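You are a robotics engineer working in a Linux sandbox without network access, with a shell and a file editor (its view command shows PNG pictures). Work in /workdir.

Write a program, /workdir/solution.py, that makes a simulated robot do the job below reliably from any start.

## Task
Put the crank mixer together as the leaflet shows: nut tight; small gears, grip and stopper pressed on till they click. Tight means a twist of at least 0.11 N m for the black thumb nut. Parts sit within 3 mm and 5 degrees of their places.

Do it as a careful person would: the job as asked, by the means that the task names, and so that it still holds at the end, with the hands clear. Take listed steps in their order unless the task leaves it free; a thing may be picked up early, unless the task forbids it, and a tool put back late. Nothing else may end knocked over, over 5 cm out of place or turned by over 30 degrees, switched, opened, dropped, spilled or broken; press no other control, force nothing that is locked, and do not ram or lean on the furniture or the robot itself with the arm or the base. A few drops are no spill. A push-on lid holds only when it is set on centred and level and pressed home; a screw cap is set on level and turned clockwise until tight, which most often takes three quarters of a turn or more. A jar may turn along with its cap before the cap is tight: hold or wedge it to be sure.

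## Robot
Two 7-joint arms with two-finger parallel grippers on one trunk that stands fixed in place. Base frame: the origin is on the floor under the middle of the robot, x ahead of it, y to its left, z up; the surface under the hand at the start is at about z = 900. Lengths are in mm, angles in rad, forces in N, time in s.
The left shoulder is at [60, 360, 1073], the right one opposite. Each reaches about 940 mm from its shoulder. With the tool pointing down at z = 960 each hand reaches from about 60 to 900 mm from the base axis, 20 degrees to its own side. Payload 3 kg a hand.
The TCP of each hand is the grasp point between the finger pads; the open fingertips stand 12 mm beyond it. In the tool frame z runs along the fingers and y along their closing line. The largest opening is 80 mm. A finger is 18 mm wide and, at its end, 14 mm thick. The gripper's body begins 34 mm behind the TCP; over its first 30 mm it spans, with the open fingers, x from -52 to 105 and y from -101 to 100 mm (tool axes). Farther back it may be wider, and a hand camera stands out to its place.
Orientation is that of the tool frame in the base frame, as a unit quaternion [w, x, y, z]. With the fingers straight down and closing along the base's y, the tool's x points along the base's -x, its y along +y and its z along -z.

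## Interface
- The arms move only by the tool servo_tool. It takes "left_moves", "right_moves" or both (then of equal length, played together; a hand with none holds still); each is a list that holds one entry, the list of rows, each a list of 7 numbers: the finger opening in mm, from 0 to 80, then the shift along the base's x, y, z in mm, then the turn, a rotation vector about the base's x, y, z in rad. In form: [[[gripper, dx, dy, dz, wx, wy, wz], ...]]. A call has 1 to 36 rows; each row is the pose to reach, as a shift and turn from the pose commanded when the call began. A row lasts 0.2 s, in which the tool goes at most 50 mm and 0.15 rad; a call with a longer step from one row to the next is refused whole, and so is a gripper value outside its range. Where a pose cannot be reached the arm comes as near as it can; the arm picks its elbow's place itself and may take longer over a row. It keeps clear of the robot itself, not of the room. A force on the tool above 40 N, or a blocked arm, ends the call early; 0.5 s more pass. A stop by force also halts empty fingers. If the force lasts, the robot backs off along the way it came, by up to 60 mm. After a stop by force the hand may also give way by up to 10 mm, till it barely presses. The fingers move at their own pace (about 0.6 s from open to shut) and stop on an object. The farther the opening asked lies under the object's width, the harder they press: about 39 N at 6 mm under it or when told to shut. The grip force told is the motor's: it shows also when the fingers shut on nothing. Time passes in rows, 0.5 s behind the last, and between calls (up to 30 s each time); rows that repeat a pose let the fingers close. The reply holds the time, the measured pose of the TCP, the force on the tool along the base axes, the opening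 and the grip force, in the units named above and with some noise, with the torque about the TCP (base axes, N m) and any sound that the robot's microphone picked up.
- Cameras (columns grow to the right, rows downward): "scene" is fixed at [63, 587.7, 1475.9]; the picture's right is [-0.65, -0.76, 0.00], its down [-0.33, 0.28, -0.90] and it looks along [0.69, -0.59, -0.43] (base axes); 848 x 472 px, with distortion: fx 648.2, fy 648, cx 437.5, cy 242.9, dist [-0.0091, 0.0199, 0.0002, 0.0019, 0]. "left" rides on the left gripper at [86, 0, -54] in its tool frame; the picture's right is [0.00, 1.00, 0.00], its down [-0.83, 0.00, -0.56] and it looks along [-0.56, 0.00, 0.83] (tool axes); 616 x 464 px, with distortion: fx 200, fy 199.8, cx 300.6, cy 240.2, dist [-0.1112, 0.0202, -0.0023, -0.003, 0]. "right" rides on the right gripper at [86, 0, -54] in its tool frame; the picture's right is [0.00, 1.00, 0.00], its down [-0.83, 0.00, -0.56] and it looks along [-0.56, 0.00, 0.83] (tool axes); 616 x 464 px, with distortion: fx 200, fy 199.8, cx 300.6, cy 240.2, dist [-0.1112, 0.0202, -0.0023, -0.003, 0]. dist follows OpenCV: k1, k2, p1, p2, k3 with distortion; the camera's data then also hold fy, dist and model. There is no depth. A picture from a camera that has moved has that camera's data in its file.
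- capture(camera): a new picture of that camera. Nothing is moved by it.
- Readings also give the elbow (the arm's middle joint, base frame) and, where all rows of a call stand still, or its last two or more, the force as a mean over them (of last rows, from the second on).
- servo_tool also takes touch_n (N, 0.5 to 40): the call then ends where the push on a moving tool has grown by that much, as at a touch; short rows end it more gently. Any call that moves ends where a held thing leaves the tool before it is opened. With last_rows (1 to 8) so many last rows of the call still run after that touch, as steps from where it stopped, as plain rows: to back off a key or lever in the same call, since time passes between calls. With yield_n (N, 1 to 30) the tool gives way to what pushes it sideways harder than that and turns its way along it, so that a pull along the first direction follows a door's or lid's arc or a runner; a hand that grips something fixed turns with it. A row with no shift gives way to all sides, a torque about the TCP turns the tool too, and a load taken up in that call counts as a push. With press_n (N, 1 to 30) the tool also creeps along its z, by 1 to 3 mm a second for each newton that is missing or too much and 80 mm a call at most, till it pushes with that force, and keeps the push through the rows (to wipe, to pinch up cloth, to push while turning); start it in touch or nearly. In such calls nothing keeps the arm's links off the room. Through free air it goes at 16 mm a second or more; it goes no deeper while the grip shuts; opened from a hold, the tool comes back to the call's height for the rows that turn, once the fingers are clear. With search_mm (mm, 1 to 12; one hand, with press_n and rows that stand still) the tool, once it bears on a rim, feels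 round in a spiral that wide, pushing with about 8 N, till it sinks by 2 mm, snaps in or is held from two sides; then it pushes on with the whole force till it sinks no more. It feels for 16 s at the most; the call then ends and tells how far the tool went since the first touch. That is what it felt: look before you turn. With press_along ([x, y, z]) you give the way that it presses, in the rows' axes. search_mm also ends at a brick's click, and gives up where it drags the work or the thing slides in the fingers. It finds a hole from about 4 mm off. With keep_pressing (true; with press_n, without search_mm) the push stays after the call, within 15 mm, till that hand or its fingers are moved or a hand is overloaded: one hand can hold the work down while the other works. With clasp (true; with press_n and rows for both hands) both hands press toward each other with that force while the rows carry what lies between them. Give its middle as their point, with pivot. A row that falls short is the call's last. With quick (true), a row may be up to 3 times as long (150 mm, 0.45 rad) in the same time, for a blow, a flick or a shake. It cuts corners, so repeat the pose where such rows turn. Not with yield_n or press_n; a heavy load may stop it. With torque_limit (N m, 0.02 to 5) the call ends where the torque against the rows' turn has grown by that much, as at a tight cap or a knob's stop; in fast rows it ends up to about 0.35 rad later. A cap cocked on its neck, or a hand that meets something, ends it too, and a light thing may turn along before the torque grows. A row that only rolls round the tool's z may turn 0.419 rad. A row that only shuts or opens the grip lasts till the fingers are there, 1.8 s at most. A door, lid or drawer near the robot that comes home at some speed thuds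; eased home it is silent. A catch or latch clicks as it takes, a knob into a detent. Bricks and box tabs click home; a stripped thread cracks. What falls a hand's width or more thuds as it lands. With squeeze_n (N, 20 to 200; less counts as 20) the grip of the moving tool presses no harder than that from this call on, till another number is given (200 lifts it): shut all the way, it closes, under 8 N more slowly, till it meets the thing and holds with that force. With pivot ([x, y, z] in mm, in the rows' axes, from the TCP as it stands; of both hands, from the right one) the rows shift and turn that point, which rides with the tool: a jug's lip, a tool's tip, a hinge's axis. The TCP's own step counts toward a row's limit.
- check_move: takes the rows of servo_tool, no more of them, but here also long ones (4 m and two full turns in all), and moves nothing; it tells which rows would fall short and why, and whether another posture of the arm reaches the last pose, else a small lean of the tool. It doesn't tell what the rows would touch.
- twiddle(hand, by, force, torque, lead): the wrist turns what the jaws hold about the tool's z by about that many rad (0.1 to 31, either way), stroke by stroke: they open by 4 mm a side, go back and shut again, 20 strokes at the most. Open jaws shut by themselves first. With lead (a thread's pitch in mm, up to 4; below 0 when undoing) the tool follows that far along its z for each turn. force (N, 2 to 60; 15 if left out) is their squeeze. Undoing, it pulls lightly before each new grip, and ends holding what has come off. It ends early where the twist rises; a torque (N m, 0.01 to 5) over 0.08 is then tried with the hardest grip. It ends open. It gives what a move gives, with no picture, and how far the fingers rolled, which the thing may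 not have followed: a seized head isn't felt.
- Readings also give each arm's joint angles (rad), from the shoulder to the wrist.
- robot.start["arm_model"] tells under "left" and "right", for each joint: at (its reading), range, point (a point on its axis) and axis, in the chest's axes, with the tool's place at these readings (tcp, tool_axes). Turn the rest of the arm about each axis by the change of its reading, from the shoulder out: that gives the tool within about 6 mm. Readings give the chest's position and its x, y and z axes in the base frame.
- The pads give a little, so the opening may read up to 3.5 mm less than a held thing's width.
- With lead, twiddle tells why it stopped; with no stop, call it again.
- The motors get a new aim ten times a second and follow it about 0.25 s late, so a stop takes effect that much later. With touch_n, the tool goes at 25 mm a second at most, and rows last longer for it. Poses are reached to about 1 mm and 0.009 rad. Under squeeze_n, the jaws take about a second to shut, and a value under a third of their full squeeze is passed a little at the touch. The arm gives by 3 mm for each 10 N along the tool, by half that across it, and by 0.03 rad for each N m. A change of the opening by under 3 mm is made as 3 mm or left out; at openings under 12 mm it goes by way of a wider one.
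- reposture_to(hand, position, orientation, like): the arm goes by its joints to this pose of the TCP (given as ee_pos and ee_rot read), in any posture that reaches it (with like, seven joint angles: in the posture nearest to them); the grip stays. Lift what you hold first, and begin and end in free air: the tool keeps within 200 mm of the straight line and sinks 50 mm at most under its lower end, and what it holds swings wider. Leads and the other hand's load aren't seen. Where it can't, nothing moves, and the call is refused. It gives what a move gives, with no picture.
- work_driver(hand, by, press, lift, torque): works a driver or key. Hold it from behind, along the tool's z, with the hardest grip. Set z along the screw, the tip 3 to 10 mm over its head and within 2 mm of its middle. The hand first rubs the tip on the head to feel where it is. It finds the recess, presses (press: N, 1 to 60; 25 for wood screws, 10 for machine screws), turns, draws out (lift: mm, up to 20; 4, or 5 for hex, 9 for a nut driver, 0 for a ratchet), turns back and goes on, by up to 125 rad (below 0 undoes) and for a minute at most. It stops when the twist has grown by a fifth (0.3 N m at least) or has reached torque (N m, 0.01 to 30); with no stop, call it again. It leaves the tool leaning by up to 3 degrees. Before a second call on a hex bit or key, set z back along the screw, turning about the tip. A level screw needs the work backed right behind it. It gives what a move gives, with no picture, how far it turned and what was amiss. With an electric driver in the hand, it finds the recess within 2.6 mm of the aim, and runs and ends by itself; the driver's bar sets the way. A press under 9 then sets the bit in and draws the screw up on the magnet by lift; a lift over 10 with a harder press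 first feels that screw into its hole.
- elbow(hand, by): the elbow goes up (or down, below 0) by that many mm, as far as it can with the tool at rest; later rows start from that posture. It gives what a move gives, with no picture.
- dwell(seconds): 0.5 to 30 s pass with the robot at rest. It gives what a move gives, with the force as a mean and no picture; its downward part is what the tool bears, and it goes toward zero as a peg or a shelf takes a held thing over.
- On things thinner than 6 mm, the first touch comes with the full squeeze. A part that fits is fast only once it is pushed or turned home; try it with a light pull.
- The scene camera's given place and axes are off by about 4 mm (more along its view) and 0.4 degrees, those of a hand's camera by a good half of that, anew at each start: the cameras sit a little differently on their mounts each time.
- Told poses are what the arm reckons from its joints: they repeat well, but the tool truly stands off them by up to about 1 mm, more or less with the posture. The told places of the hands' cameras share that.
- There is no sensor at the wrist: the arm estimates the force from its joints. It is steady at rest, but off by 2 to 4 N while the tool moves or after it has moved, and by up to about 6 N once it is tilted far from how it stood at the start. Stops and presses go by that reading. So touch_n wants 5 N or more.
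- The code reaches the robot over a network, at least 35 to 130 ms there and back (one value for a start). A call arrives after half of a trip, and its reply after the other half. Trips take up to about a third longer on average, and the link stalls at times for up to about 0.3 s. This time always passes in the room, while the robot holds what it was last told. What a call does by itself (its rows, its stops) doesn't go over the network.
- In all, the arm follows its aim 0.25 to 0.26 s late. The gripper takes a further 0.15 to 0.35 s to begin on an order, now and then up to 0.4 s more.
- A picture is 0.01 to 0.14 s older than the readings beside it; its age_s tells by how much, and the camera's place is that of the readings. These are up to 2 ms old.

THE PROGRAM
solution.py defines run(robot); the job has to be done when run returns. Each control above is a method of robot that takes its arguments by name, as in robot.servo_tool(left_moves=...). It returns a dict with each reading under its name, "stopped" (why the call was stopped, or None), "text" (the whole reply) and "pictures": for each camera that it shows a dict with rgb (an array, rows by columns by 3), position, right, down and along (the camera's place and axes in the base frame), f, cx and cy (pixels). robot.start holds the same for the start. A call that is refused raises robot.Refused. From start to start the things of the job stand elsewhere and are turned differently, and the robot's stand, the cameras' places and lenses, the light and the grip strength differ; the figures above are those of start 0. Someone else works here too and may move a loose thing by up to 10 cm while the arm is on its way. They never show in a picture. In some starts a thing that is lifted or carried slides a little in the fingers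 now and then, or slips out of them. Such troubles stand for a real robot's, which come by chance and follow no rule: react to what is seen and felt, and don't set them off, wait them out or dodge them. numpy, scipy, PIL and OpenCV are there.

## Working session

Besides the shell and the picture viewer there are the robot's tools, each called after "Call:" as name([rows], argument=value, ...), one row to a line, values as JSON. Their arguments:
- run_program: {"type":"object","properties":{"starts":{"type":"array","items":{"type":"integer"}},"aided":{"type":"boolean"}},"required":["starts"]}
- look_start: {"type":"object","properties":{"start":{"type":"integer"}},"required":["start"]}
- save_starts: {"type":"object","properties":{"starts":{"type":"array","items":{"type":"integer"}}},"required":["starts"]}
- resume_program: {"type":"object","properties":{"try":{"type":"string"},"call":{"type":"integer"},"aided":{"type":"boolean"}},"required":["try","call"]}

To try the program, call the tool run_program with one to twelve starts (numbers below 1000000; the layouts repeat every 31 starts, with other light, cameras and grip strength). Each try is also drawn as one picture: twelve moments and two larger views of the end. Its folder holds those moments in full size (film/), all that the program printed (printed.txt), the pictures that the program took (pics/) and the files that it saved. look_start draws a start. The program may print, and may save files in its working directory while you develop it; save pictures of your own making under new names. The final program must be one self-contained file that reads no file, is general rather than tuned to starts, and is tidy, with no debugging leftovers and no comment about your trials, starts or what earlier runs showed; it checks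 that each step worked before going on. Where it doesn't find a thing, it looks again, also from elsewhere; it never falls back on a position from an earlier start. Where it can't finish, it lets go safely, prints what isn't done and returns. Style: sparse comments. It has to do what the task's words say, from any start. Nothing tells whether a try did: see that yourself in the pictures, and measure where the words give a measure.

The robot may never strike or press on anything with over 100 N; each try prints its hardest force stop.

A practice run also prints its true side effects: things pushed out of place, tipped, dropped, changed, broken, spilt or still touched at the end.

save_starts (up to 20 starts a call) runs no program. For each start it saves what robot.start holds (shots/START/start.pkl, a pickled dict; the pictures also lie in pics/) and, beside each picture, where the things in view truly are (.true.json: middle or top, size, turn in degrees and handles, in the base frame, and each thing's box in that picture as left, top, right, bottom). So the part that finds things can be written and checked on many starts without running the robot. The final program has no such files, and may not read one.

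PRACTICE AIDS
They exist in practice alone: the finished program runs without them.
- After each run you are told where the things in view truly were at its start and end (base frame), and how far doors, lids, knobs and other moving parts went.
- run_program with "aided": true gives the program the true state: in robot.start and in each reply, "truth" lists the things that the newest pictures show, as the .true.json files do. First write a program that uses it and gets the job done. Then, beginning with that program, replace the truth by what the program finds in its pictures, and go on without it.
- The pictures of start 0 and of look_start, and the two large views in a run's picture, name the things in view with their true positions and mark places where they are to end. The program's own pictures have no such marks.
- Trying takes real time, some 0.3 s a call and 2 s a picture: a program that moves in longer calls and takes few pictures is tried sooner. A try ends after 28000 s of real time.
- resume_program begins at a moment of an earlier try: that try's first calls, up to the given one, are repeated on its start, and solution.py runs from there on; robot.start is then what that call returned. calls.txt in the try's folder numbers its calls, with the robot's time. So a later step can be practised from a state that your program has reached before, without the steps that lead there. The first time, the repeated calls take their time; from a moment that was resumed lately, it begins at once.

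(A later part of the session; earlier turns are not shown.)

```bash
cd /workdir && cat src/a_geometry.py
```

```text
"""Assembles the crank mixer. Parts are found by fitting their shapes to the hand cameras' pictures."""
import copy

import cv2
import numpy as np
from scipy.spatial import ConvexHull
from scipy.spatial.transform import Rotation

QUARTER = np.pi / 2
UP = np.array([0.0, 0.0, 1.0])
HEADINGS = np.arange(24) * np.pi / 12
STANDING, LYING, INVERTED = range(3)
PROPPED, SLUMPED = 0.72, 1.17  # in quarter turns: a stopper on its plug and its rim, a small gear on its teeth and its hub
COUNTER = 900.0


class Trouble(Exception):
    """A step did not work."""


class Lost(Trouble):
    """Something is not where it was thought to be."""


class Missing(Exception):
    """Something is nowhere to be seen."""


# ---------------------------------------------------------------- geometry

def turn(vector):
    return Rotation.from_rotvec(vector).as_matrix()


def rotvec(matrix):
    return Rotation.from_matrix(matrix).as_rotvec()


def wrap(angle, period=2 * np.pi):
    return (angle + period / 2) % period - period / 2


def norm(v):
    return np.linalg.norm(v, axis=-1)


def lattice(*axes):
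    return np.stack(np.meshgrid(*axes, indexing='ij'), -1).reshape(-1, len(axes))


def around(reach, step):
    n = int(reach / step + 0.5)
    return np.arange(-n, n + 1) * step


def off_path(points, a, b):
    """Level distance of the points from the line from a to b."""
    way, points = (b - a)[:2], points[..., :2] - a[:2]
    return norm(points - np.clip(points @ way / (way @ way + 1e-9), 0, 1)[..., None] * way)


class Pose:
    def __init__(self, p=(0, 0, 0), R=np.eye(3)):
        self.p, self.R = np.array(p, float), R

    def __call__(self, points):
        return np.asarray(points, float) @ self.R.T + self.p

    def __matmul__(self, other):
        return Pose(self(other.p), self.R @ other.R)

    def inv(self):
        return Pose(-self.p @ self.R, self.R.T)

    def moved(self, shift):
        return Pose(self.p + shift, self.R)

    @property
    def yaw(self):
        return np.arctan2(self.R[1, 0] - self.R[0, 1], self.R[0, 0] + self.R[1, 1])

    @property
    def tipped(self):
        """In quarter turns: STANDING, LYING or INVERTED."""
        return round(np.arccos(np.clip(self.R[2, 2], -1, 1)) / QUARTER)

    @property
    def lies(self):
        return self.tipped == LYING


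def upright(x, y, z, yaw=0.0):
    return Pose((x, y, z), turn(UP * yaw))


class Solid:
    """A convex piece of a shape, with sample points along its edges."""

    def __init__(self, corners, paint, step=1.5):
        hull = ConvexHull(corners)
        self.corners, self.paint, self.step = hull.points[hull.vertices], paint, step
        self.planes = np.unique(hull.equations.round(4), axis=0)
        faces, samples = hull.equations[:, :3], []
        for i, (triangle, neighbours) in enumerate(zip(hull.simplices, hull.neighbors)):
            for k, j in enumerate(neighbours):
                if j > i and faces[i] @ faces[j] < 0.9999:
                    a, b = hull.points[np.delete(triangle, k)]
                    n = int(norm(b - a) / step) + 1
                    samples += [np.r_[a + (b - a) * (m + 0.5) / n, (b - a) / norm(b - a), faces[i], faces[j]]
                                for m in range(n)]
        self.edges = np.array(samples)

    def crossing(self, points, eye):
        """Whether each line from a point to the eye meets the solid: before the point, and at all."""
        way = eye - points
        way /= norm(way)[:, None]
        gap = -(points @ self.planes[:, :3].T + self.planes[:, 3] + 0.15)
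        slope = way @ self.planes[:, :3].T
        t = gap / np.where(abs(slope) < 1e-9, 1e-9, slope)
        enter, leave = np.where(slope < 0, t, -1e9).max(1), np.where(slope >= 0, t, 1e9).min(1)
        return (enter < leave) & (leave > 0), enter < leave

    def distance(self, points):
        return (points @ self.planes[:, :3].T + self.planes[:, 3]).max(-1)


def circle(r, z, x=0, y=0, n=None):
    n = n or int(np.clip(3 * r, 20, 64))
    a = np.arange(n) * 2 * np.pi / n
    return np.c_[x + r * np.cos(a), y + r * np.sin(a), np.full(n, z)]


def lathe(paint, *profile, x=0, y=0):
    widest = max(r for r, _ in profile)
    n = int(np.clip(3 * widest, 20, 64))
    return Solid(np.vstack([circle(r, z, x, y, n) for r, z in profile]), paint, 1.5 + widest / 25)


def box(paint, xs, ys, zs):
    return Solid(lattice(xs, ys, zs), paint, 2.5)


def rod(paint, a, b, r):
    way = np.subtract(b, a) / norm(np.subtract(b, a))
    side = np.cross(way, [0.3, 0.8, 0.5])
    side /= norm(side)
    ring = circle(r, 0, n=8)[:, :2] @ [side, np.cross(way, side)]
    return Solid(np.vstack([ring + a, ring + b]), paint, 3)


def ring(r, z, x=0, y=0):
    """The rim of a hole in a face that looks up, as edge samples."""
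    points = circle(r, z, x, y, int(np.clip(4 * r, 20, 100)))
    return np.c_[points, np.cross(UP, points - [x, y, z]) / r]


def line(a, b):
    a, b = np.array(a, float), np.array(b, float)
    n = int(norm(b - a))
    return np.array([np.r_[a + (b - a) * (m + 0.5) / n, (b - a) / norm(b - a)] for m in range(n)])


class Shape:
    """Solids and marks (edges drawn on them). period: the turn after which it looks the same, 0 if it is round."""

    def __init__(self, name, paint, solids, marks=(), period=0.0):
        self.name, self.paint, self.solids, self.period = name, paint, solids, period
        self.marks = np.vstack([np.zeros((0, 6)), *marks])
        self.corners = np.vstack([s.corners for s in solids] + [self.marks[:, :3]])
        self.radius, self.height = norm(self.corners[:, :2]).max(), self.corners[:, 2].max()
        self.centre = (self.corners.min(0) + self.corners.max(0)) / 2
        self.size = norm(self.corners - self.centre).max() if solids else 0
        painted = np.vstack([s.corners for s in solids if s.paint == paint] or [self.corners])
        self.middle = (painted.min(0) + painted.max(0)) / 2
        self.girth, self.span = np.ptp(painted[:, :2], axis=0).min() / 2, max(self.radius, self.height / 2)
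        self.disc = len(painted) > 100 and not self.middle[:2].round().any()
        self.edges = np.vstack([np.zeros((0, 12))] + [s.edges for s in solids])
        self.owner = np.repeat(np.arange(len(solids)), [len(s.edges) for s in solids])
        points = np.vstack([self.edges[:, :3], self.corners])
        self.cloud = points[np.unique((points / 3).round(), axis=0, return_index=True)[1]]

    def joined(self, pieces):
        """This shape with others set on it, each at a shift."""
        solids = [Solid(solid.corners + shift, solid.paint, solid.step) for shape, shift in pieces for solid in shape.solids]
        marks = [shape.marks + np.r_[shift, 0, 0, 0] for shape, shift in pieces]
        return Shape(self.name, self.paint, self.solids + solids, [self.marks, *marks], self.period)

    def resting(self, tipped):
        """Its pose on the plane z = 0 with its middle over the origin; lying, its top points along x."""
        R = turn((0, tipped * QUARTER, 0))
        return Pose(-np.r_[R[:2] @ self.middle, (self.corners @ R[2]).min()], R)

    def hides(self, pose, points, eye):
        back = pose.inv()
        points, eye, hidden = back(points), back(eye), np.zeros(len(points), bool)
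        way = points - eye
        near = norm(np.cross(way, self.centre - eye)) < self.size * norm(way)
        if near.any():
            hidden[near] = np.any([s.crossing(points[near], eye)[0] for s in self.solids], 0)
        return hidden

    def outline(self, eye):
        """Points and directions of the edges that stand out as seen from the eye, in the shape's frame."""
        e = self.edges
        way = eye - e[:, :3]
        turning = (way * e[:, 6:9]).sum(1) * (way * e[:, 9:]).sum(1) < 0
        e, owner = e[turning], self.owner[turning]
        outside, keep = e[:, :3] + 0.2 * (e[:, 6:9] + e[:, 9:]), np.ones(len(e), bool)
        tone = np.array([s.paint for s in self.solids])[owner]
        for i, solid in enumerate(self.solids):
            before, at_all = solid.crossing(outside, eye)
            keep &= (owner == i) | ~np.where(tone == solid.paint, at_all, before)
        found = np.vstack([self.marks[~self.hides(Pose(), self.marks[:, :3], eye)], e[keep, :6]])
        return found[:, :3], found[:, 3:]


# The parts' own dimensions, each with its foot at z = 0 and turned as in the finished mixer.
PIN_Y, THROW, FILLER_X = 27.0, 52.0, -45.0


def beater_core(y=0, foot=0):
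    profiles = [(6, 0), (6, 30)], [(3.5, 30), (3.5, 97), (2, 99)], [(6, 60), (6, 77)]
    return [lathe('metal', *np.add(profile, (0, foot)), y=y) for profile in profiles]


def beater_wires():
    bends = [(6, 5), (17, 5), (23, 11), (23, 45), (6, 62)]
    wires = []
    for angle in QUARTER * (np.arange(4) + 0.5):
        path = [(r * np.cos(angle), r * np.sin(angle), z) for r, z in bends]
        wires += [rod('metal', a, b, 1.2) for a, b in zip(path, path[1:])]
    return wires


def jar_with(beaters):
    solids = [lathe('teal', (63, 0), (63, 5))]
    for i, y in enumerate((-PIN_Y, PIN_Y)):
        solids += beater_core(y, 9) if i < beaters else [lathe('metal', (2.8, 9), (2.8, 35), (1.5, 37), y=y)]
    return Shape('jar', 'teal', solids, [ring(58.3, 92), ring(62, 91)], 2 * np.pi if beaters == 1 else np.pi)


JARS = [jar_with(beaters) for beaters in range(3)]
JAR = JARS[0]
FOOT = Shape('jar foot', 'teal', JAR.solids[:1], [ring(60.5, 5.2)])
GLASS = Shape('jar wall', 'glass', [lathe('glass', (r, 0), (r, 92)) for r in (58.5, 62)])
BEATER = Shape('beater', 'metal', beater_core() + beater_wires(), period=QUARTER)
PEG = Shape('peg', 'wood', [lathe('wood', (3, 0), (3, 22))])
LID = Shape('lid', 'white', [lathe('white', (64, 7.5), (64, 12)), lathe('white', (56, 0), (56, 8)),
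                             lathe('metal', (3.7, 12), (3.7, 52.5), (2.5, 54)),
                             box('white', (22, 25), (-40, 40), (12, 23)), box('white', (-25, -22), (-40, 40), (12, 23))],
            [ring(4.5, 12, y=-PIN_Y), ring(4.5, 12, y=PIN_Y), ring(8.5, 12, x=FILLER_X)], 2 * np.pi)
RAILS = Shape('rails', 'white', [], [line((x, -40, 23.1), (x, 40, 23.1)) for x in (-25, -21.8, 21.8, 25)])
PINION = Shape('small gear', 'red', [lathe('red', (9.5, 0), (9.5, 8)), lathe('red', (7, 8), (7, 12.2), (6.2, 13))],
               [ring(3.6, 0), ring(3.6, 13)])
WHEEL = Shape('large gear', 'yellow', [lathe('yellow', (18.7, 0), (18.7, 8)), lathe('yellow', (9.2, 8), (9.2, 17.5)),
                                       lathe('yellow', (7, 17.5), (7, 29.3), (6.3, 30))], [ring(3.9, 30)])
COVER = Shape('cover', 'teal', [box('teal', (-29, 29), (-45, 45), (0, 17))], [ring(9.7, 17)], np.pi)
CRANK = Shape('crank', 'white', [lathe('white', (12, 0), (12, 11)), box('white', (-8, 8), (-THROW, 0), (0, 8)),
                                 lathe('white', (8, 0), (8, 8), y=-THROW),
                                 lathe('metal', (3.9, 8), (3.9, 24), (2.8, 25), y=-THROW)], [ring(7.5, 11)], 2 * np.pi)
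NUT = Shape('nut', 'black', [lathe('black', (11, 0), (11, 13), (8.8, 16))])
GRIP = Shape('grip', 'red', [lathe('red', (8.3, 0), (8.3, 18)), lathe('red', (8.3, 18), (11, 22), (11, 28), (7, 32))])
CRANK_WITH_GRIP = CRANK.joined([(GRIP, (0, -THROW, 8))])
STOPPER = Shape('stopper', 'teal', [lathe('teal', (7.6, 0), (7.6, 7)), lathe('teal', (10.3, 7), (10.3, 19), (8.5, 21))])

FINGER = Shape('finger', 'black', [box('black', (-9.5, 9.5), (0.5, 15), (-7, 12)), Solid(np.vstack([
    lattice((-9.5, 9.5), (9, 16), (4,)), lattice((-11, 11), (13, 30), (-18, -38))]), 'white')])
PALM = Shape('palm', 'white', [box('white', (-33, 33), (-101, 101), (-100, -37))])
BODY = Shape('hand', 'white', [box('white', (-52, 40), (-101, 101), (-100, -34)),
                               box('white', (40, 108), (-30, 30), (-100, -34))])
WRIST = lathe('white', (48, -260), (48, -100))
JAWS = Shape('jaws', 'white', [], [line(np.multiply(a, (1, s, 1)), np.multiply(b, (1, s, 1))) for s in (1, -1) for a, b in (
    ((8.2, 49.66, -3.4), (8.2, 49.66, 8.6)), ((8.2, 54.98, -3.4), (8.2, 54.98, 8.6)), ((8.2, 42, 10.5), (8.2, 53.5, 10.5)),
    ((7.2, 49, -4.55), (-8.8, 49, -4.55)), ((-9.8, 42, -4.6), (-9.8, 47.5, -4.6)), ((8.2, 57.3, -6.4), (8.2, 66, -19.9)),
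    ((8.2, 67.17, -23), (8.2, 67.17, -31)), ((-9.8, 48.59, -5.9), (-9.8, 54.39, -16.9)))])
```

```bash
cd /workdir && cat src/b_vision.py
```

```text
# ---------------------------------------------------------------- vision

WOOD = np.array([0.22, -0.32, 5.05])  # log red/green, log blue/green, log brightness


class View:
    """A hand camera's picture, with the hand as it stood."""

    def __init__(self, picture, mount, tool, width):
        self.focal = np.array([picture['f'], picture.get('fy', picture['f'])])
        self.centre = np.array([picture['cx'], picture['cy']]) - 0.5
        self.dist = np.array(picture.get('dist', np.zeros(5)), float)
        self.rgb = picture['rgb'].astype(np.float32)
        self.tool = tool
        self.hand = [(PALM, tool)] + [(FINGER, tool @ upright(0, s * width / 2, 0, (1 - s) * QUARTER)) for s in (1, -1)]
        self.remount(mount)
        smooth = cv2.GaussianBlur(self.rgb, (0, 0), 0.7)
        mixed = smooth @ np.float32([[0.25, 0.8, 0.3], [0.4, -0.8, 0.3], [0.15, 0, -0.6]])
        level = cv2.GaussianBlur(smooth.max(2), (0, 0), 2.5)[..., None] + 50
        gx, gy = (cv2.Scharr(mixed, -1, *d, scale=1 / 32) / level for d in ((1, 0), (0, 1)))
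        self.tensor = np.dstack([(gx * gx).sum(2), (gx * gy).sum(2), (gy * gy).sum(2)])
        self.grain = max(0.008, 2.2 * np.sqrt(np.median(self.tensor[..., 0] + self.tensor[..., 2])))
        grid = lattice(np.arange(0, smooth.shape[1], 5), np.arange(0, 5 * smooth.shape[0] // 6, 5))
        grid = grid[(abs(self.hit(grid, COUNTER + 50)[:, :2] - (700, 0)) < (200, 430)).all(1)]
        self.paints = paints(smooth, grid)

    def remount(self, mount):
        self.camera = self.tool @ mount
        self.eye = self.camera.p

    def distort(self, q):
        k1, k2, p1, p2, k3 = self.dist
        x, y = q[..., 0], q[..., 1]
        r2 = x * x + y * y
        k = 1 + r2 * (k1 + r2 * (k2 + r2 * k3))
        return np.stack([x * k + 2 * p1 * x * y + p2 * (r2 + 2 * x * x), y * k + p1 * (r2 + 2 * y * y) + 2 * p2 * x * y], -1)

    def pixel(self, points):
        q = (points - self.eye) @ self.camera.R
        q = q[..., :2] / np.maximum(q[..., 2:], 1e-3)
        return np.where(norm(q)[..., None] < 2.0, self.distort(np.clip(q, -2, 2)) * self.focal + self.centre, -99)

    def hit(self, pixels, z):
        aim = q = (np.asarray(pixels, float) - self.centre) / self.focal
        for _ in range(20):
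            q = q + aim - self.distort(q)
        way = np.concatenate([q, np.ones_like(q[..., :1])], -1) @ self.camera.R.T
        return self.eye + way * ((z - self.eye[2]) / np.minimum(way[..., 2], -1e-3))[..., None]

    def inside(self, pixels, margin=4):
        return ((pixels > margin) & (pixels < np.array(self.rgb.shape[1::-1]) - margin - 1)).all(-1)

    def shows(self, points, others=()):
        free = self.inside(self.pixel(points))
        for shape, pose in [*self.hand, *others]:
            free[free] = ~shape.hides(pose, points[free], self.eye)
        return free

    def cover(self, things, but=None):
        """The pixels that these shapes cover, but for their solids of one paint."""
        image = np.zeros(self.rgb.shape[:2], np.uint8)
        for shape, pose in things:
            for solid in shape.solids:
                pixels = self.pixel(pose(solid.corners))
                pixels = pixels[pixels[:, 0] != -99]
                if solid.paint != but and len(pixels) > 2:
                    cv2.fillConvexPoly(image, cv2.convexHull(np.int32(8 * pixels)), 1, shift=3)
        return image

    def contrast(self, pixels, normals):
        """Strength of the picture's edges across and along the given normals."""
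        t = sample(self.tensor, pixels)
        x, y = normals[..., 0], normals[..., 1]
        across = np.maximum(t[..., 0] * x * x + 2 * t[..., 1] * x * y + t[..., 2] * y * y, 0)
        return np.sqrt(across), np.sqrt(np.maximum(t[..., 0] + t[..., 2] - across, 0))

    def agreement(self, pixels, normals):
        across, along = self.contrast(pixels, normals)
        return (across - along) / (across + along + self.grain)


def paints(rgb, work):
    """Masks of the colours, judged against the wood among the work area's pixels so that the light doesn't matter."""
    log = np.log(rgb + 10)
    tones = np.dstack([log[..., 0] - log[..., 1], log[..., 2] - log[..., 1], log.max(2)])
    wood = tones[work[:, 1], work[:, 0]]
    wood = np.vstack([WOOD, wood[(abs(wood - WOOD) < (0.15, 0.16, 0.7)).all(1)]])
    a, b, light = np.moveaxis(tones - np.median(wood, 0), 2, 0)
    hue = b + 1.5 * a  # glare doesn't change it for wood
    masks = {'wood': (abs(a) < 0.1) & (abs(b) < 0.13) & (light > -0.5),
             'red': (hue > 0.2) & (a > 0.05), 'yellow': (hue < -0.12) & (a > -0.28) & (b < 0.12), 'teal': a < -0.3,
             'white': (abs(a + 0.17) < 0.14) & (b > 0.15) & (light > -0.6),
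             'black': (abs(a + 0.12) < 0.2) & (b > 0.05) & (light < -0.7)}
    return {name: mask.astype(np.float32) for name, mask in masks.items()}


def told_camera(picture):
    u, _, vt = np.linalg.svd(np.array([picture['right'], picture['down'], picture['along']], float).T)
    return Pose(picture['position'], u @ vt)


def sample(image, pixels):
    flat = pixels.reshape(-1, 2).astype(np.float32)
    rows = np.pad(flat, ((0, -len(flat) % 1024 or 1024), (0, 0))).reshape(-1, 1024, 2)
    values = cv2.remap(image, rows, None, cv2.INTER_LINEAR).reshape(-1, *image.shape[2:])
    return values[:len(flat)].reshape(pixels.shape[:-1] + image.shape[2:])


def edges_in(view, shape, pose, others=()):
    """The shape's visible edges: points in its own frame, and their normals in the picture."""
    points, ways = shape.outline(pose.inv()(view.eye))
    free = view.shows(pose(points), others)
    points, ways = points[free], ways[free]
    step = view.pixel(pose(points + 0.1 * ways)) - view.pixel(pose(points))
    return points, step[:, ::-1] * [1, -1] / (norm(step)[:, None] + 1e-9)


def quality(shape, pose, views, others=()):
    scores = [np.zeros(8)]
    for view in views:
        points, normals = edges_in(view, shape, pose, others)
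        scores.append(view.agreement(view.pixel(pose(points)), normals))
    return float(np.concatenate(scores).mean())


def scan(shape, poses, shifts, views, others=()):
    """The pose, among the given ones moved by each of the shifts, whose edges agree best with the pictures."""
    best = (-1, poses[0])
    for pose in poses:
        total, count = np.zeros(len(shifts)), 8
        for view in views:
            points, normals = edges_in(view, shape, pose, others)
            some = slice(None, None, len(points) // 160 + 1)
            total += view.agreement(view.pixel(pose(points[some]) + shifts[:, None]), normals[some]).sum(1)
            count += len(points[some])
        if total.max() / count > best[0]:
            best = (total.max() / count, pose.moved(shifts[total.argmax()]))
    return best[1]


def refine(shape, pose, views, spread, others=(), frame=None, blurs=(2.0, 1.3, 0.9, 0.9)):
    """Draws the shape's edges onto the pictures' edges. spread: how far it may shift and turn along the frame's axes."""
    frame = frame or Pose(pose.p)
    spread, start, state = np.array(spread, float), pose, np.zeros(6)
    offsets = around(6, 0.5)

    def placed(s):
        change = s * spread
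        return frame @ Pose(change[:3], turn(change[3:])) @ frame.inv() @ start

    for blur in blurs:
        pose, slopes, profiles = placed(state), [], []
        for view in views:
            points, normals = edges_in(view, shape, pose, others)
            pixels = view.pixel(pose(points))
            slopes.append(np.stack([((view.pixel(placed(state + d)(points)) - pixels) * normals).sum(1) / 0.01
                                    for d in np.eye(6) * 0.01], 1))
            across, along = view.contrast(pixels[:, None] + offsets[:, None] * normals[:, None], normals[:, None])
            strength = np.maximum(across - 0.5 * along, 0) ** 2
            profiles.append(strength / (strength.max(1, keepdims=True) + view.grain ** 2))
        slopes, profiles, step = np.vstack(slopes), np.vstack(profiles), np.zeros(6)
        for _ in range(12):
            pull = profiles * np.exp(-0.5 * ((offsets - (slopes @ step)[:, None]) / blur) ** 2)
            weight = pull.sum(1) / (pull.sum(1) + 1.5 * blur)
            aim = pull @ offsets / (pull.sum(1) + 1e-9)
            step = np.linalg.solve(slopes.T * weight @ slopes + np.eye(6), slopes.T @ (weight * aim) - state)
        state = state + step
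    return placed(state)


def calibrate(views):
    """Where the camera really sits on its mount, from pictures that show the open fingers."""
    pose, camera, views = views[0].tool, views[0].camera, [copy.copy(view) for view in views]
    for view in views:
        view.camera, view.eye, view.hand = camera, camera.p, []
    for reach, step in ((1.0, 1.0), (0.2, 0.3)):
        shifts = lattice(around(5 * reach, step), around(5 * reach, step), around(10 * reach, 1.5 * step))
        pose = scan(JAWS, [pose], shifts @ camera.R.T, views)
    pose = refine(JAWS, pose, views, (1.3, 1.3, 3, 0.004, 0.004, 0.004), frame=camera)
    return pose.inv() @ camera


class Board:
    """The wooden board: its height is where both cameras agree on its outline."""

    def __init__(self, views):
        ground = lattice(np.arange(400, 1000, 4), np.arange(-560, 560, 4)).reshape(150, -1, 2)

        def wood(z):
            points = np.dstack([ground, np.full(ground.shape[:2], z)])
            return [sample(v.paints['wood'], v.pixel(points)) > 0.5 for v in views]

        def overlap(z):
            masks = wood(z)
            return np.all(masks, 0).sum() / (np.any(masks, 0).sum() + 1)

        self.top = float(max(np.arange(COUNTER, COUNTER + 130, 3), key=overlap))
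        mask = cv2.morphologyEx(np.any(wood(self.top), 0).astype(np.uint8), cv2.MORPH_OPEN, np.ones((7, 7)))
        count, labels, stats, _ = cv2.connectedComponentsWithStats(mask)
        if count < 2 or stats[1:, 4].max() < 5000:
            raise Trouble('the board is not in sight')
        inside = ground[labels == 1 + stats[1:, 4].argmax()]
        self.low, self.high = np.percentile(inside, [0.3, 99.7], axis=0)
        self.middle = (self.low + self.high) / 2
        self.clutter = ground[~np.all(wood(self.top), 0) & self.holds(ground, 15)]

    def holds(self, xy, margin=0):
        return np.all((xy[..., :2] > self.low + margin) & (xy[..., :2] < self.high - margin), -1)

    def spots(self, step, margin):
        xy = lattice(*(np.arange(a + margin, b - margin, step) for a, b in zip(self.low, self.high)))
        return np.c_[xy, np.full(len(xy), self.top)]


def stencil(view, shape, pose):
    """The shape's coloured pixels and a band round the whole shape."""
    whole = view.cover([(shape, pose)])
    inner = whole * (1 - view.cover([(shape, pose)], shape.paint))
    size = 2 * int(2 + np.sqrt(inner.sum()) / 14) + 1
    return inner, cv2.dilate(inner, cv2.getStructuringElement(cv2.MORPH_ELLIPSE, (size, size))) * (1 - whole)


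def likeness(view, shape, pose, others=()):
    """The share of the shape's colour where it would show, less the share right beside it."""
    free = 1 - view.cover([*view.hand, *others])
    inner, band = (mask * free for mask in stencil(view, shape, pose))
    paint = view.paints[shape.paint]
    return (paint * inner).sum() / (inner.sum() + 10) - (paint * band).sum() / (band.sum() + 10)


def evidence(view, shape, pose, others=(), edge_weight=1):
    return likeness(view, shape, pose, others) + edge_weight * quality(shape, pose, [view], others)


def slide(view, shape, pose, paint, reach):
    """Moves the shape, level, to where its outline best holds the painted pixels. Gives the match and the pose."""
    inner, band = stencil(view, shape, pose)
    if inner.sum() < 15:
        return -1, pose
    x, y, w, h = cv2.boundingRect(inner + band)
    pattern = np.float32(inner / inner.sum() - band / band.sum())[y:y + h, x:x + w]
    reach = int(reach * max(w, h)) + 2
    match = cv2.matchTemplate(np.pad(paint, reach)[y:y + h + 2 * reach, x:x + w + 2 * reach], pattern, cv2.TM_CCORR)
    _, score, _, at = cv2.minMaxLoc(match)
    middle = pose(shape.middle)
    return score, pose.moved(view.hit(view.pixel(middle) + at - reach, middle[2]) - middle)


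def settle(shape, pose, views, others=(), reach=2.5, swing=0.1):
    """The exact place of a shape that rests about at this pose."""
    free = shape.period or pose.lies
    axis, radius = (Pose(pose(shape.middle)), shape.span) if pose.lies else (Pose(pose.p), shape.radius)
    turns = around(swing, min(0.15, 2.0 / radius)) if free else [0]
    shifts = lattice(around(reach, max(0.7, reach / 5)), around(reach, max(0.7, reach / 5)), [0])
    pose = scan(shape, [axis @ upright(0, 0, 0, a) @ axis.inv() @ pose for a in turns], shifts, views, others)
    return refine(shape, pose, views, (2, 2, 0.02, 1e-4, 1e-4, 0.06 if free else 1e-4), others)


def find_painted(shape, view, board, z, others=(), tipped=STANDING):
    """Places where the shape may rest at this height, the likeliest first."""
    rest = shape.resting(tipped)
    height = z + rest(shape.middle)[2]
    turns = HEADINGS if rest.lies else np.arange(0, shape.period, 0.1) if shape.period and not shape.disc else [0]
    paint = view.paints[shape.paint] * (1 - view.cover([*view.hand, *others]))
    rows, columns = np.nonzero(paint)
    paint[rows, columns] = board.holds(view.hit(np.c_[columns, rows], height), -10)
    _, _, stats, centres = cv2.connectedComponentsWithStats(paint.astype(np.uint8))
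    swing = np.pi if rest.lies and shape is not GRIP else max(0.15, shape.disc * shape.period / 2)
    found = []
    for area, centre in zip(stats[1:, 4], centres[1:]):
        poses = [upright(*view.hit(centre, height)[:2], z, a) @ rest for a in turns]
        if area < 0.15 * stencil(view, shape, poses[0])[0].sum():
            continue
        pose = max((slide(view, shape, pose, paint, 0.5) for pose in poses), key=lambda match: match[0])[1]
        score, pose = slide(view, shape, pose, paint, 0.1)
        if score > 0.35 and all(norm(pose.p - other.p) > shape.radius for other in found):
            found.append(settle(shape, pose, [view], others, swing=swing))
    return sorted(found, key=lambda pose: -likeness(view, shape, pose, others))


def find_beaters(views, board, others, lying):
    """Beaters have no colour of their own: they are where every view shows clutter along a line."""
    spots = board.spots(5 if lying else 2.5, 15)
    spots = spots[np.all([norm(spots - pose.p) > shape.radius + 10 for shape, pose in others], 0)]
    rests = [upright(0, 0, 0, a) @ BEATER.resting(lying) for a in (HEADINGS if lying else [0])]
    glass = [(GLASS, pose) for shape, pose in others if shape is JAR]
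    totals = np.zeros((len(rests), len(spots)))
    for view in views:
        busy = np.sqrt(view.tensor[..., 0] + view.tensor[..., 2])
        busy = cv2.GaussianBlur(busy / (busy + 2 * view.grain), (0, 0), 1)
        free = 1 - cv2.dilate(view.cover([*view.hand, *others, *glass]), np.ones((5, 5)))
        for total, rest in zip(totals, rests):
            points = spots[:, None] + rest(np.arange(3, 80, 8 if lying else 4)[:, None] * UP)
            behind = view.eye + (points - view.eye) * (view.eye[2] - board.top) / (view.eye[2] - points[..., 2:])
            pixels = view.pixel(points)
            shown = (sample(np.float32(free), pixels) > 0.9) & board.holds(behind, 10)
            total += (np.log(sample(busy, pixels) / 0.35 + 0.1) * shown).sum(1)
    found = []
    for _ in range(4):
        i, j = np.unravel_index(totals.argmax(), totals.shape)
        totals[:, norm(spots - spots[j]) < 35] = -np.inf
        seeds = [upright(*spots[j], a) @ rests[i] for a in (0, np.pi)[:1 + lying]]
        found += [settle(BEATER, seed, views, others, *((18, 0.2) if lying else (6, QUARTER / 2))) for seed in seeds]
    return found
```

```bash
cd /workdir && cat src/c_motion.py
```

```text
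# ---------------------------------------------------------------- motion

TIP = 12.0
GIVE = 0.65  # mm that the arm yields for each newton


def tool_at(stance):
    """A stance is the TCP's x, y and z, the hand's heading and its tilt about the closing line."""
    return Pose(stance[:3], turn(UP * stance[3]) @ turn((0, -stance[4], 0)) @ np.diag([-1.0, 1.0, -1.0]))


def raised(stance, by):
    return stance + (0, 0, by, 0, 0)


def tip_depth(tilt):
    return TIP * np.cos(tilt) + 9 * abs(np.sin(tilt))


def fingertips(point, heading, tilt=0.0):
    """The stance over a point in which the fingers reach down to it."""
    return np.r_[point + tip_depth(tilt) * UP, heading, tilt]


def carrying(held, foot, heading):
    """The stance in which a part, held so in the tool's frame, stands upright with its foot at this point."""
    stance = np.array([0, 0, 0, heading, np.arctan2(-held.R[0, 2], -held.R[2, 2])])
    stance[:3] = foot - tool_at(stance)(held.p)
    return stance


def clearance(stance, opening, cloud):
    points = tool_at(stance).inv()(cloud[cloud[:, 2] > stance[2] - 30])
    points = points[(abs(points[:, :2]) < 125).all(1)]
    folded = np.c_[points[:, 0], abs(points[:, 1]) - opening / 2, points[:, 2]]
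    return min([s.distance(points[points[:, 2] < -18]).min(initial=99) for s in (*BODY.solids, WRIST)] +
               [s.distance(folded[(abs(folded) < (26, 45, 40)).all(1)]).min(initial=99) for s in FINGER.solids])


class Arm:
    REACH = 710.0
    CROSSING = 215.0  # beyond this it would come near the other, parked hand

    def __init__(self, robot, name):
        self.robot, self.name, self.side = robot, name, 1 if name == 'left' else -1
        model = robot.start['arm_model'][name]
        self.shoulder = robot.start['chest position'] + np.dot(model['point'][0], robot.start['chest axes'])
        self.roll_range = np.sort(self.side * np.array(model['range'][6])) + (0.25, -0.25)
        self.bias, self.opening, self.holding, self.clicked = 0.0, 80.0, False, False
        self.read(robot.start)
        self.aim, self.trust = self.tool, 1
        picture = robot.start['pictures'][name]
        self.mount = self.tool.inv() @ told_camera(picture)
        self.first_view = View(picture, self.mount, self.tool, self.width)

    def read(self, reply):
        self.position, self.rotation, force, moment, self.joints, self.width = (reply[f'{self.name}_{key}'] for key in (
            'ee_pos', 'ee_rot', 'wrist_force', 'moment', 'joint angles', 'gripper_width'))
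        self.tool = Pose(self.position + self.bias * UP, Rotation.from_quat(np.roll(self.rotation, -1)).as_matrix())
        self.push, self.twist, self.wrist_roll = force[2], moment[2], self.side * self.joints[6]
        self.clicked |= 'snap' in reply['text']

    def call(self, control, **arguments):
        try:
            reply = control(**arguments)
        except self.robot.Refused as refusal:
            raise Trouble(f'a move was refused ({refusal})') from refusal
        self.read(reply)
        return reply

    def look(self):
        return View(self.robot.capture(camera=self.name)['pictures'][self.name], self.mount, self.tool, self.width)

    def calibrate(self, views):
        self.mount = calibrate([self.first_view, *views])
        for view in (self.first_view, *views):
            view.remount(self.mount)

    def bearing(self, point):
        return np.arctan2(point[1] - self.shoulder[1], point[0] - self.shoulder[0])

    @property
    def stance(self):
        R, near = self.aim.R, self.bearing(self.aim.p) + self.wrist_roll
        return np.r_[self.aim.p, near + wrap(np.arctan2(-R[0, 1], R[1, 1]) - near), np.arctan2(-R[2, 0], -R[2, 2])]

    def stretch(self, stance):
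        """Distance from the shoulder to the wrist."""
        axis = tool_at(stance).R[:, 2]
        way = stance[:3] - 207 * axis - self.shoulder
        return np.hypot(norm(way - (way @ axis) * axis) - 88, way @ axis)

    def reaches(self, stance):
        """A hand that already holds its part may stretch a little further than was planned."""
        return self.stretch(stance) <= self.REACH + 2 * self.holding and self.side * stance[1] > -self.CROSSING

    def unwound(self, stance):
        """The stance with its heading within the wrist's range, None if there is none."""
        low, high = self.bearing(stance) + self.roll_range
        heading = low + (stance[3] - low) % (2 * np.pi)
        return np.r_[stance[:3], heading, stance[4]] if heading <= high else None

    def drawn_in(self, stance):
        stance = np.array(stance, float)
        inward = (self.shoulder - stance[:3])[:2]
        for _ in range(250):
            if self.stretch(stance) <= self.REACH + 2:
                break
            stance[:2] += inward / norm(inward)
        return stance

    def send(self, rows, **options):
        """Plays rows of shift and turn; says whether the call was cut short."""
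        moves = [[[float(self.opening), *map(float, row)] for row in rows]]
        reply = self.call(self.robot.servo_tool, **{f'{self.name}_moves': moves}, **options)

        # Rows count from the commanded pose, which is not told: it is tracked as a running mean of the readings.
        aim = Pose(self.aim.p + rows[-1][:3], turn(rows[-1][3:]) @ self.aim.R)
        if 'press_n' in options:
            self.aim, self.trust = self.tool.moved(-GIVE * self.push * UP), 0
        elif reply['stopped'] or norm(aim.p - self.tool.p) > 2.5:
            self.aim, self.trust = self.tool, 0
        elif np.any(rows) and 'touch_n' not in options:
            self.trust = min(self.trust + 1, 6)
            self.aim = Pose(aim.p + (self.tool.p - aim.p) / self.trust,
                            turn(rotvec(self.tool.R @ aim.R.T) / self.trust) @ aim.R)
        else:
            self.aim = aim

        if self.holding and self.width < 2:
            self.holding = False
            raise Trouble('it slipped out of the fingers')
        return reply['stopped']

    def go(self, *goals, **options):
        """Straight from goal to goal. With touch_n it goes slowly and says whether it touched something."""
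        path, here = [], self.stance
        for goal in goals:
            way = goal - here
            steps = (4, 4, 2.8) if 'touch_n' in options else (33, 33, 25 if way[2] > 0 else 14)
            n = int(max(norm(way[:3] / steps), norm(way[3:]) / 0.13)) + 1
            path += [tool_at(self.drawn_in(here + way * (i + 1) / n)) for i in range(n)]
            here = goal
        size = 36 if 'touch_n' in options else 22
        for i in range(0, len(path), size):
            stopped = self.send([np.r_[t.p - self.aim.p, rotvec(t.R @ self.aim.R.T)] for t in path[i:i + size]], **options)
            if stopped and 'touch_n' not in options:
                raise Trouble(f'the arm was {stopped}')
            if stopped:
                return True
        return False

    @property
    def wandered(self):
        """Moving in loops twists the upper arm bit by bit, which in the end swings the elbow out into the room."""
        return abs(self.joints[2]) > 0.55

    def raise_elbow(self):
        self.call(self.robot.reposture_to, hand=self.name, position=list(self.position), orientation=list(self.rotation),
                  like=[float(angle) for angle in np.multiply(self.joints, (0, 1, 0, 1, 0, 1, 1))])
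        self.aim, self.trust = self.tool, 0

    def jaws(self, opening, **options):
        self.opening, self.holding = opening, False
        self.send([np.zeros(6)], **options)

    def shut_on(self, width):
        self.jaws(0)
        if abs(self.width - width) > min(3.5, width / 2):
            self.jaws(min(79, max(width, self.width) + 15))
            raise Lost('the fingers did not close on it')

    def roll(self, by, **options):
        n = int(abs(by) / 0.41) + 1
        self.send([np.r_[np.zeros(5), by * (i + 1) / n] for i in range(n)], **options)

    def mean_twist(self, **options):
        """The torque against turning clockwise. A single reading is too rough, so this is the mean over many steps."""
        twists = []
        for _ in range(16):
            self.roll(-0.028, **options)
            twists.append(self.twist)
        return np.mean(twists[2:])

    def press(self, force, way=np.zeros(3), **options):
        """Bears down with this force, and slides that way meanwhile."""
        n = int(min(norm(way) / 6, 29)) + 1
        rows = [np.r_[way * np.clip((i - 3) / n, 0, 1), 0, 0, 0] for i in range(n + 5)]
        self.send(rows, press_n=force, press_along=[0, 0, -1], **options)

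    def ease(self):
        """Takes the push off, so that the hand doesn't jump when it lets go."""
        if self.push > 5:
            self.go(raised(self.stance, GIVE * (self.push - 2)))
```

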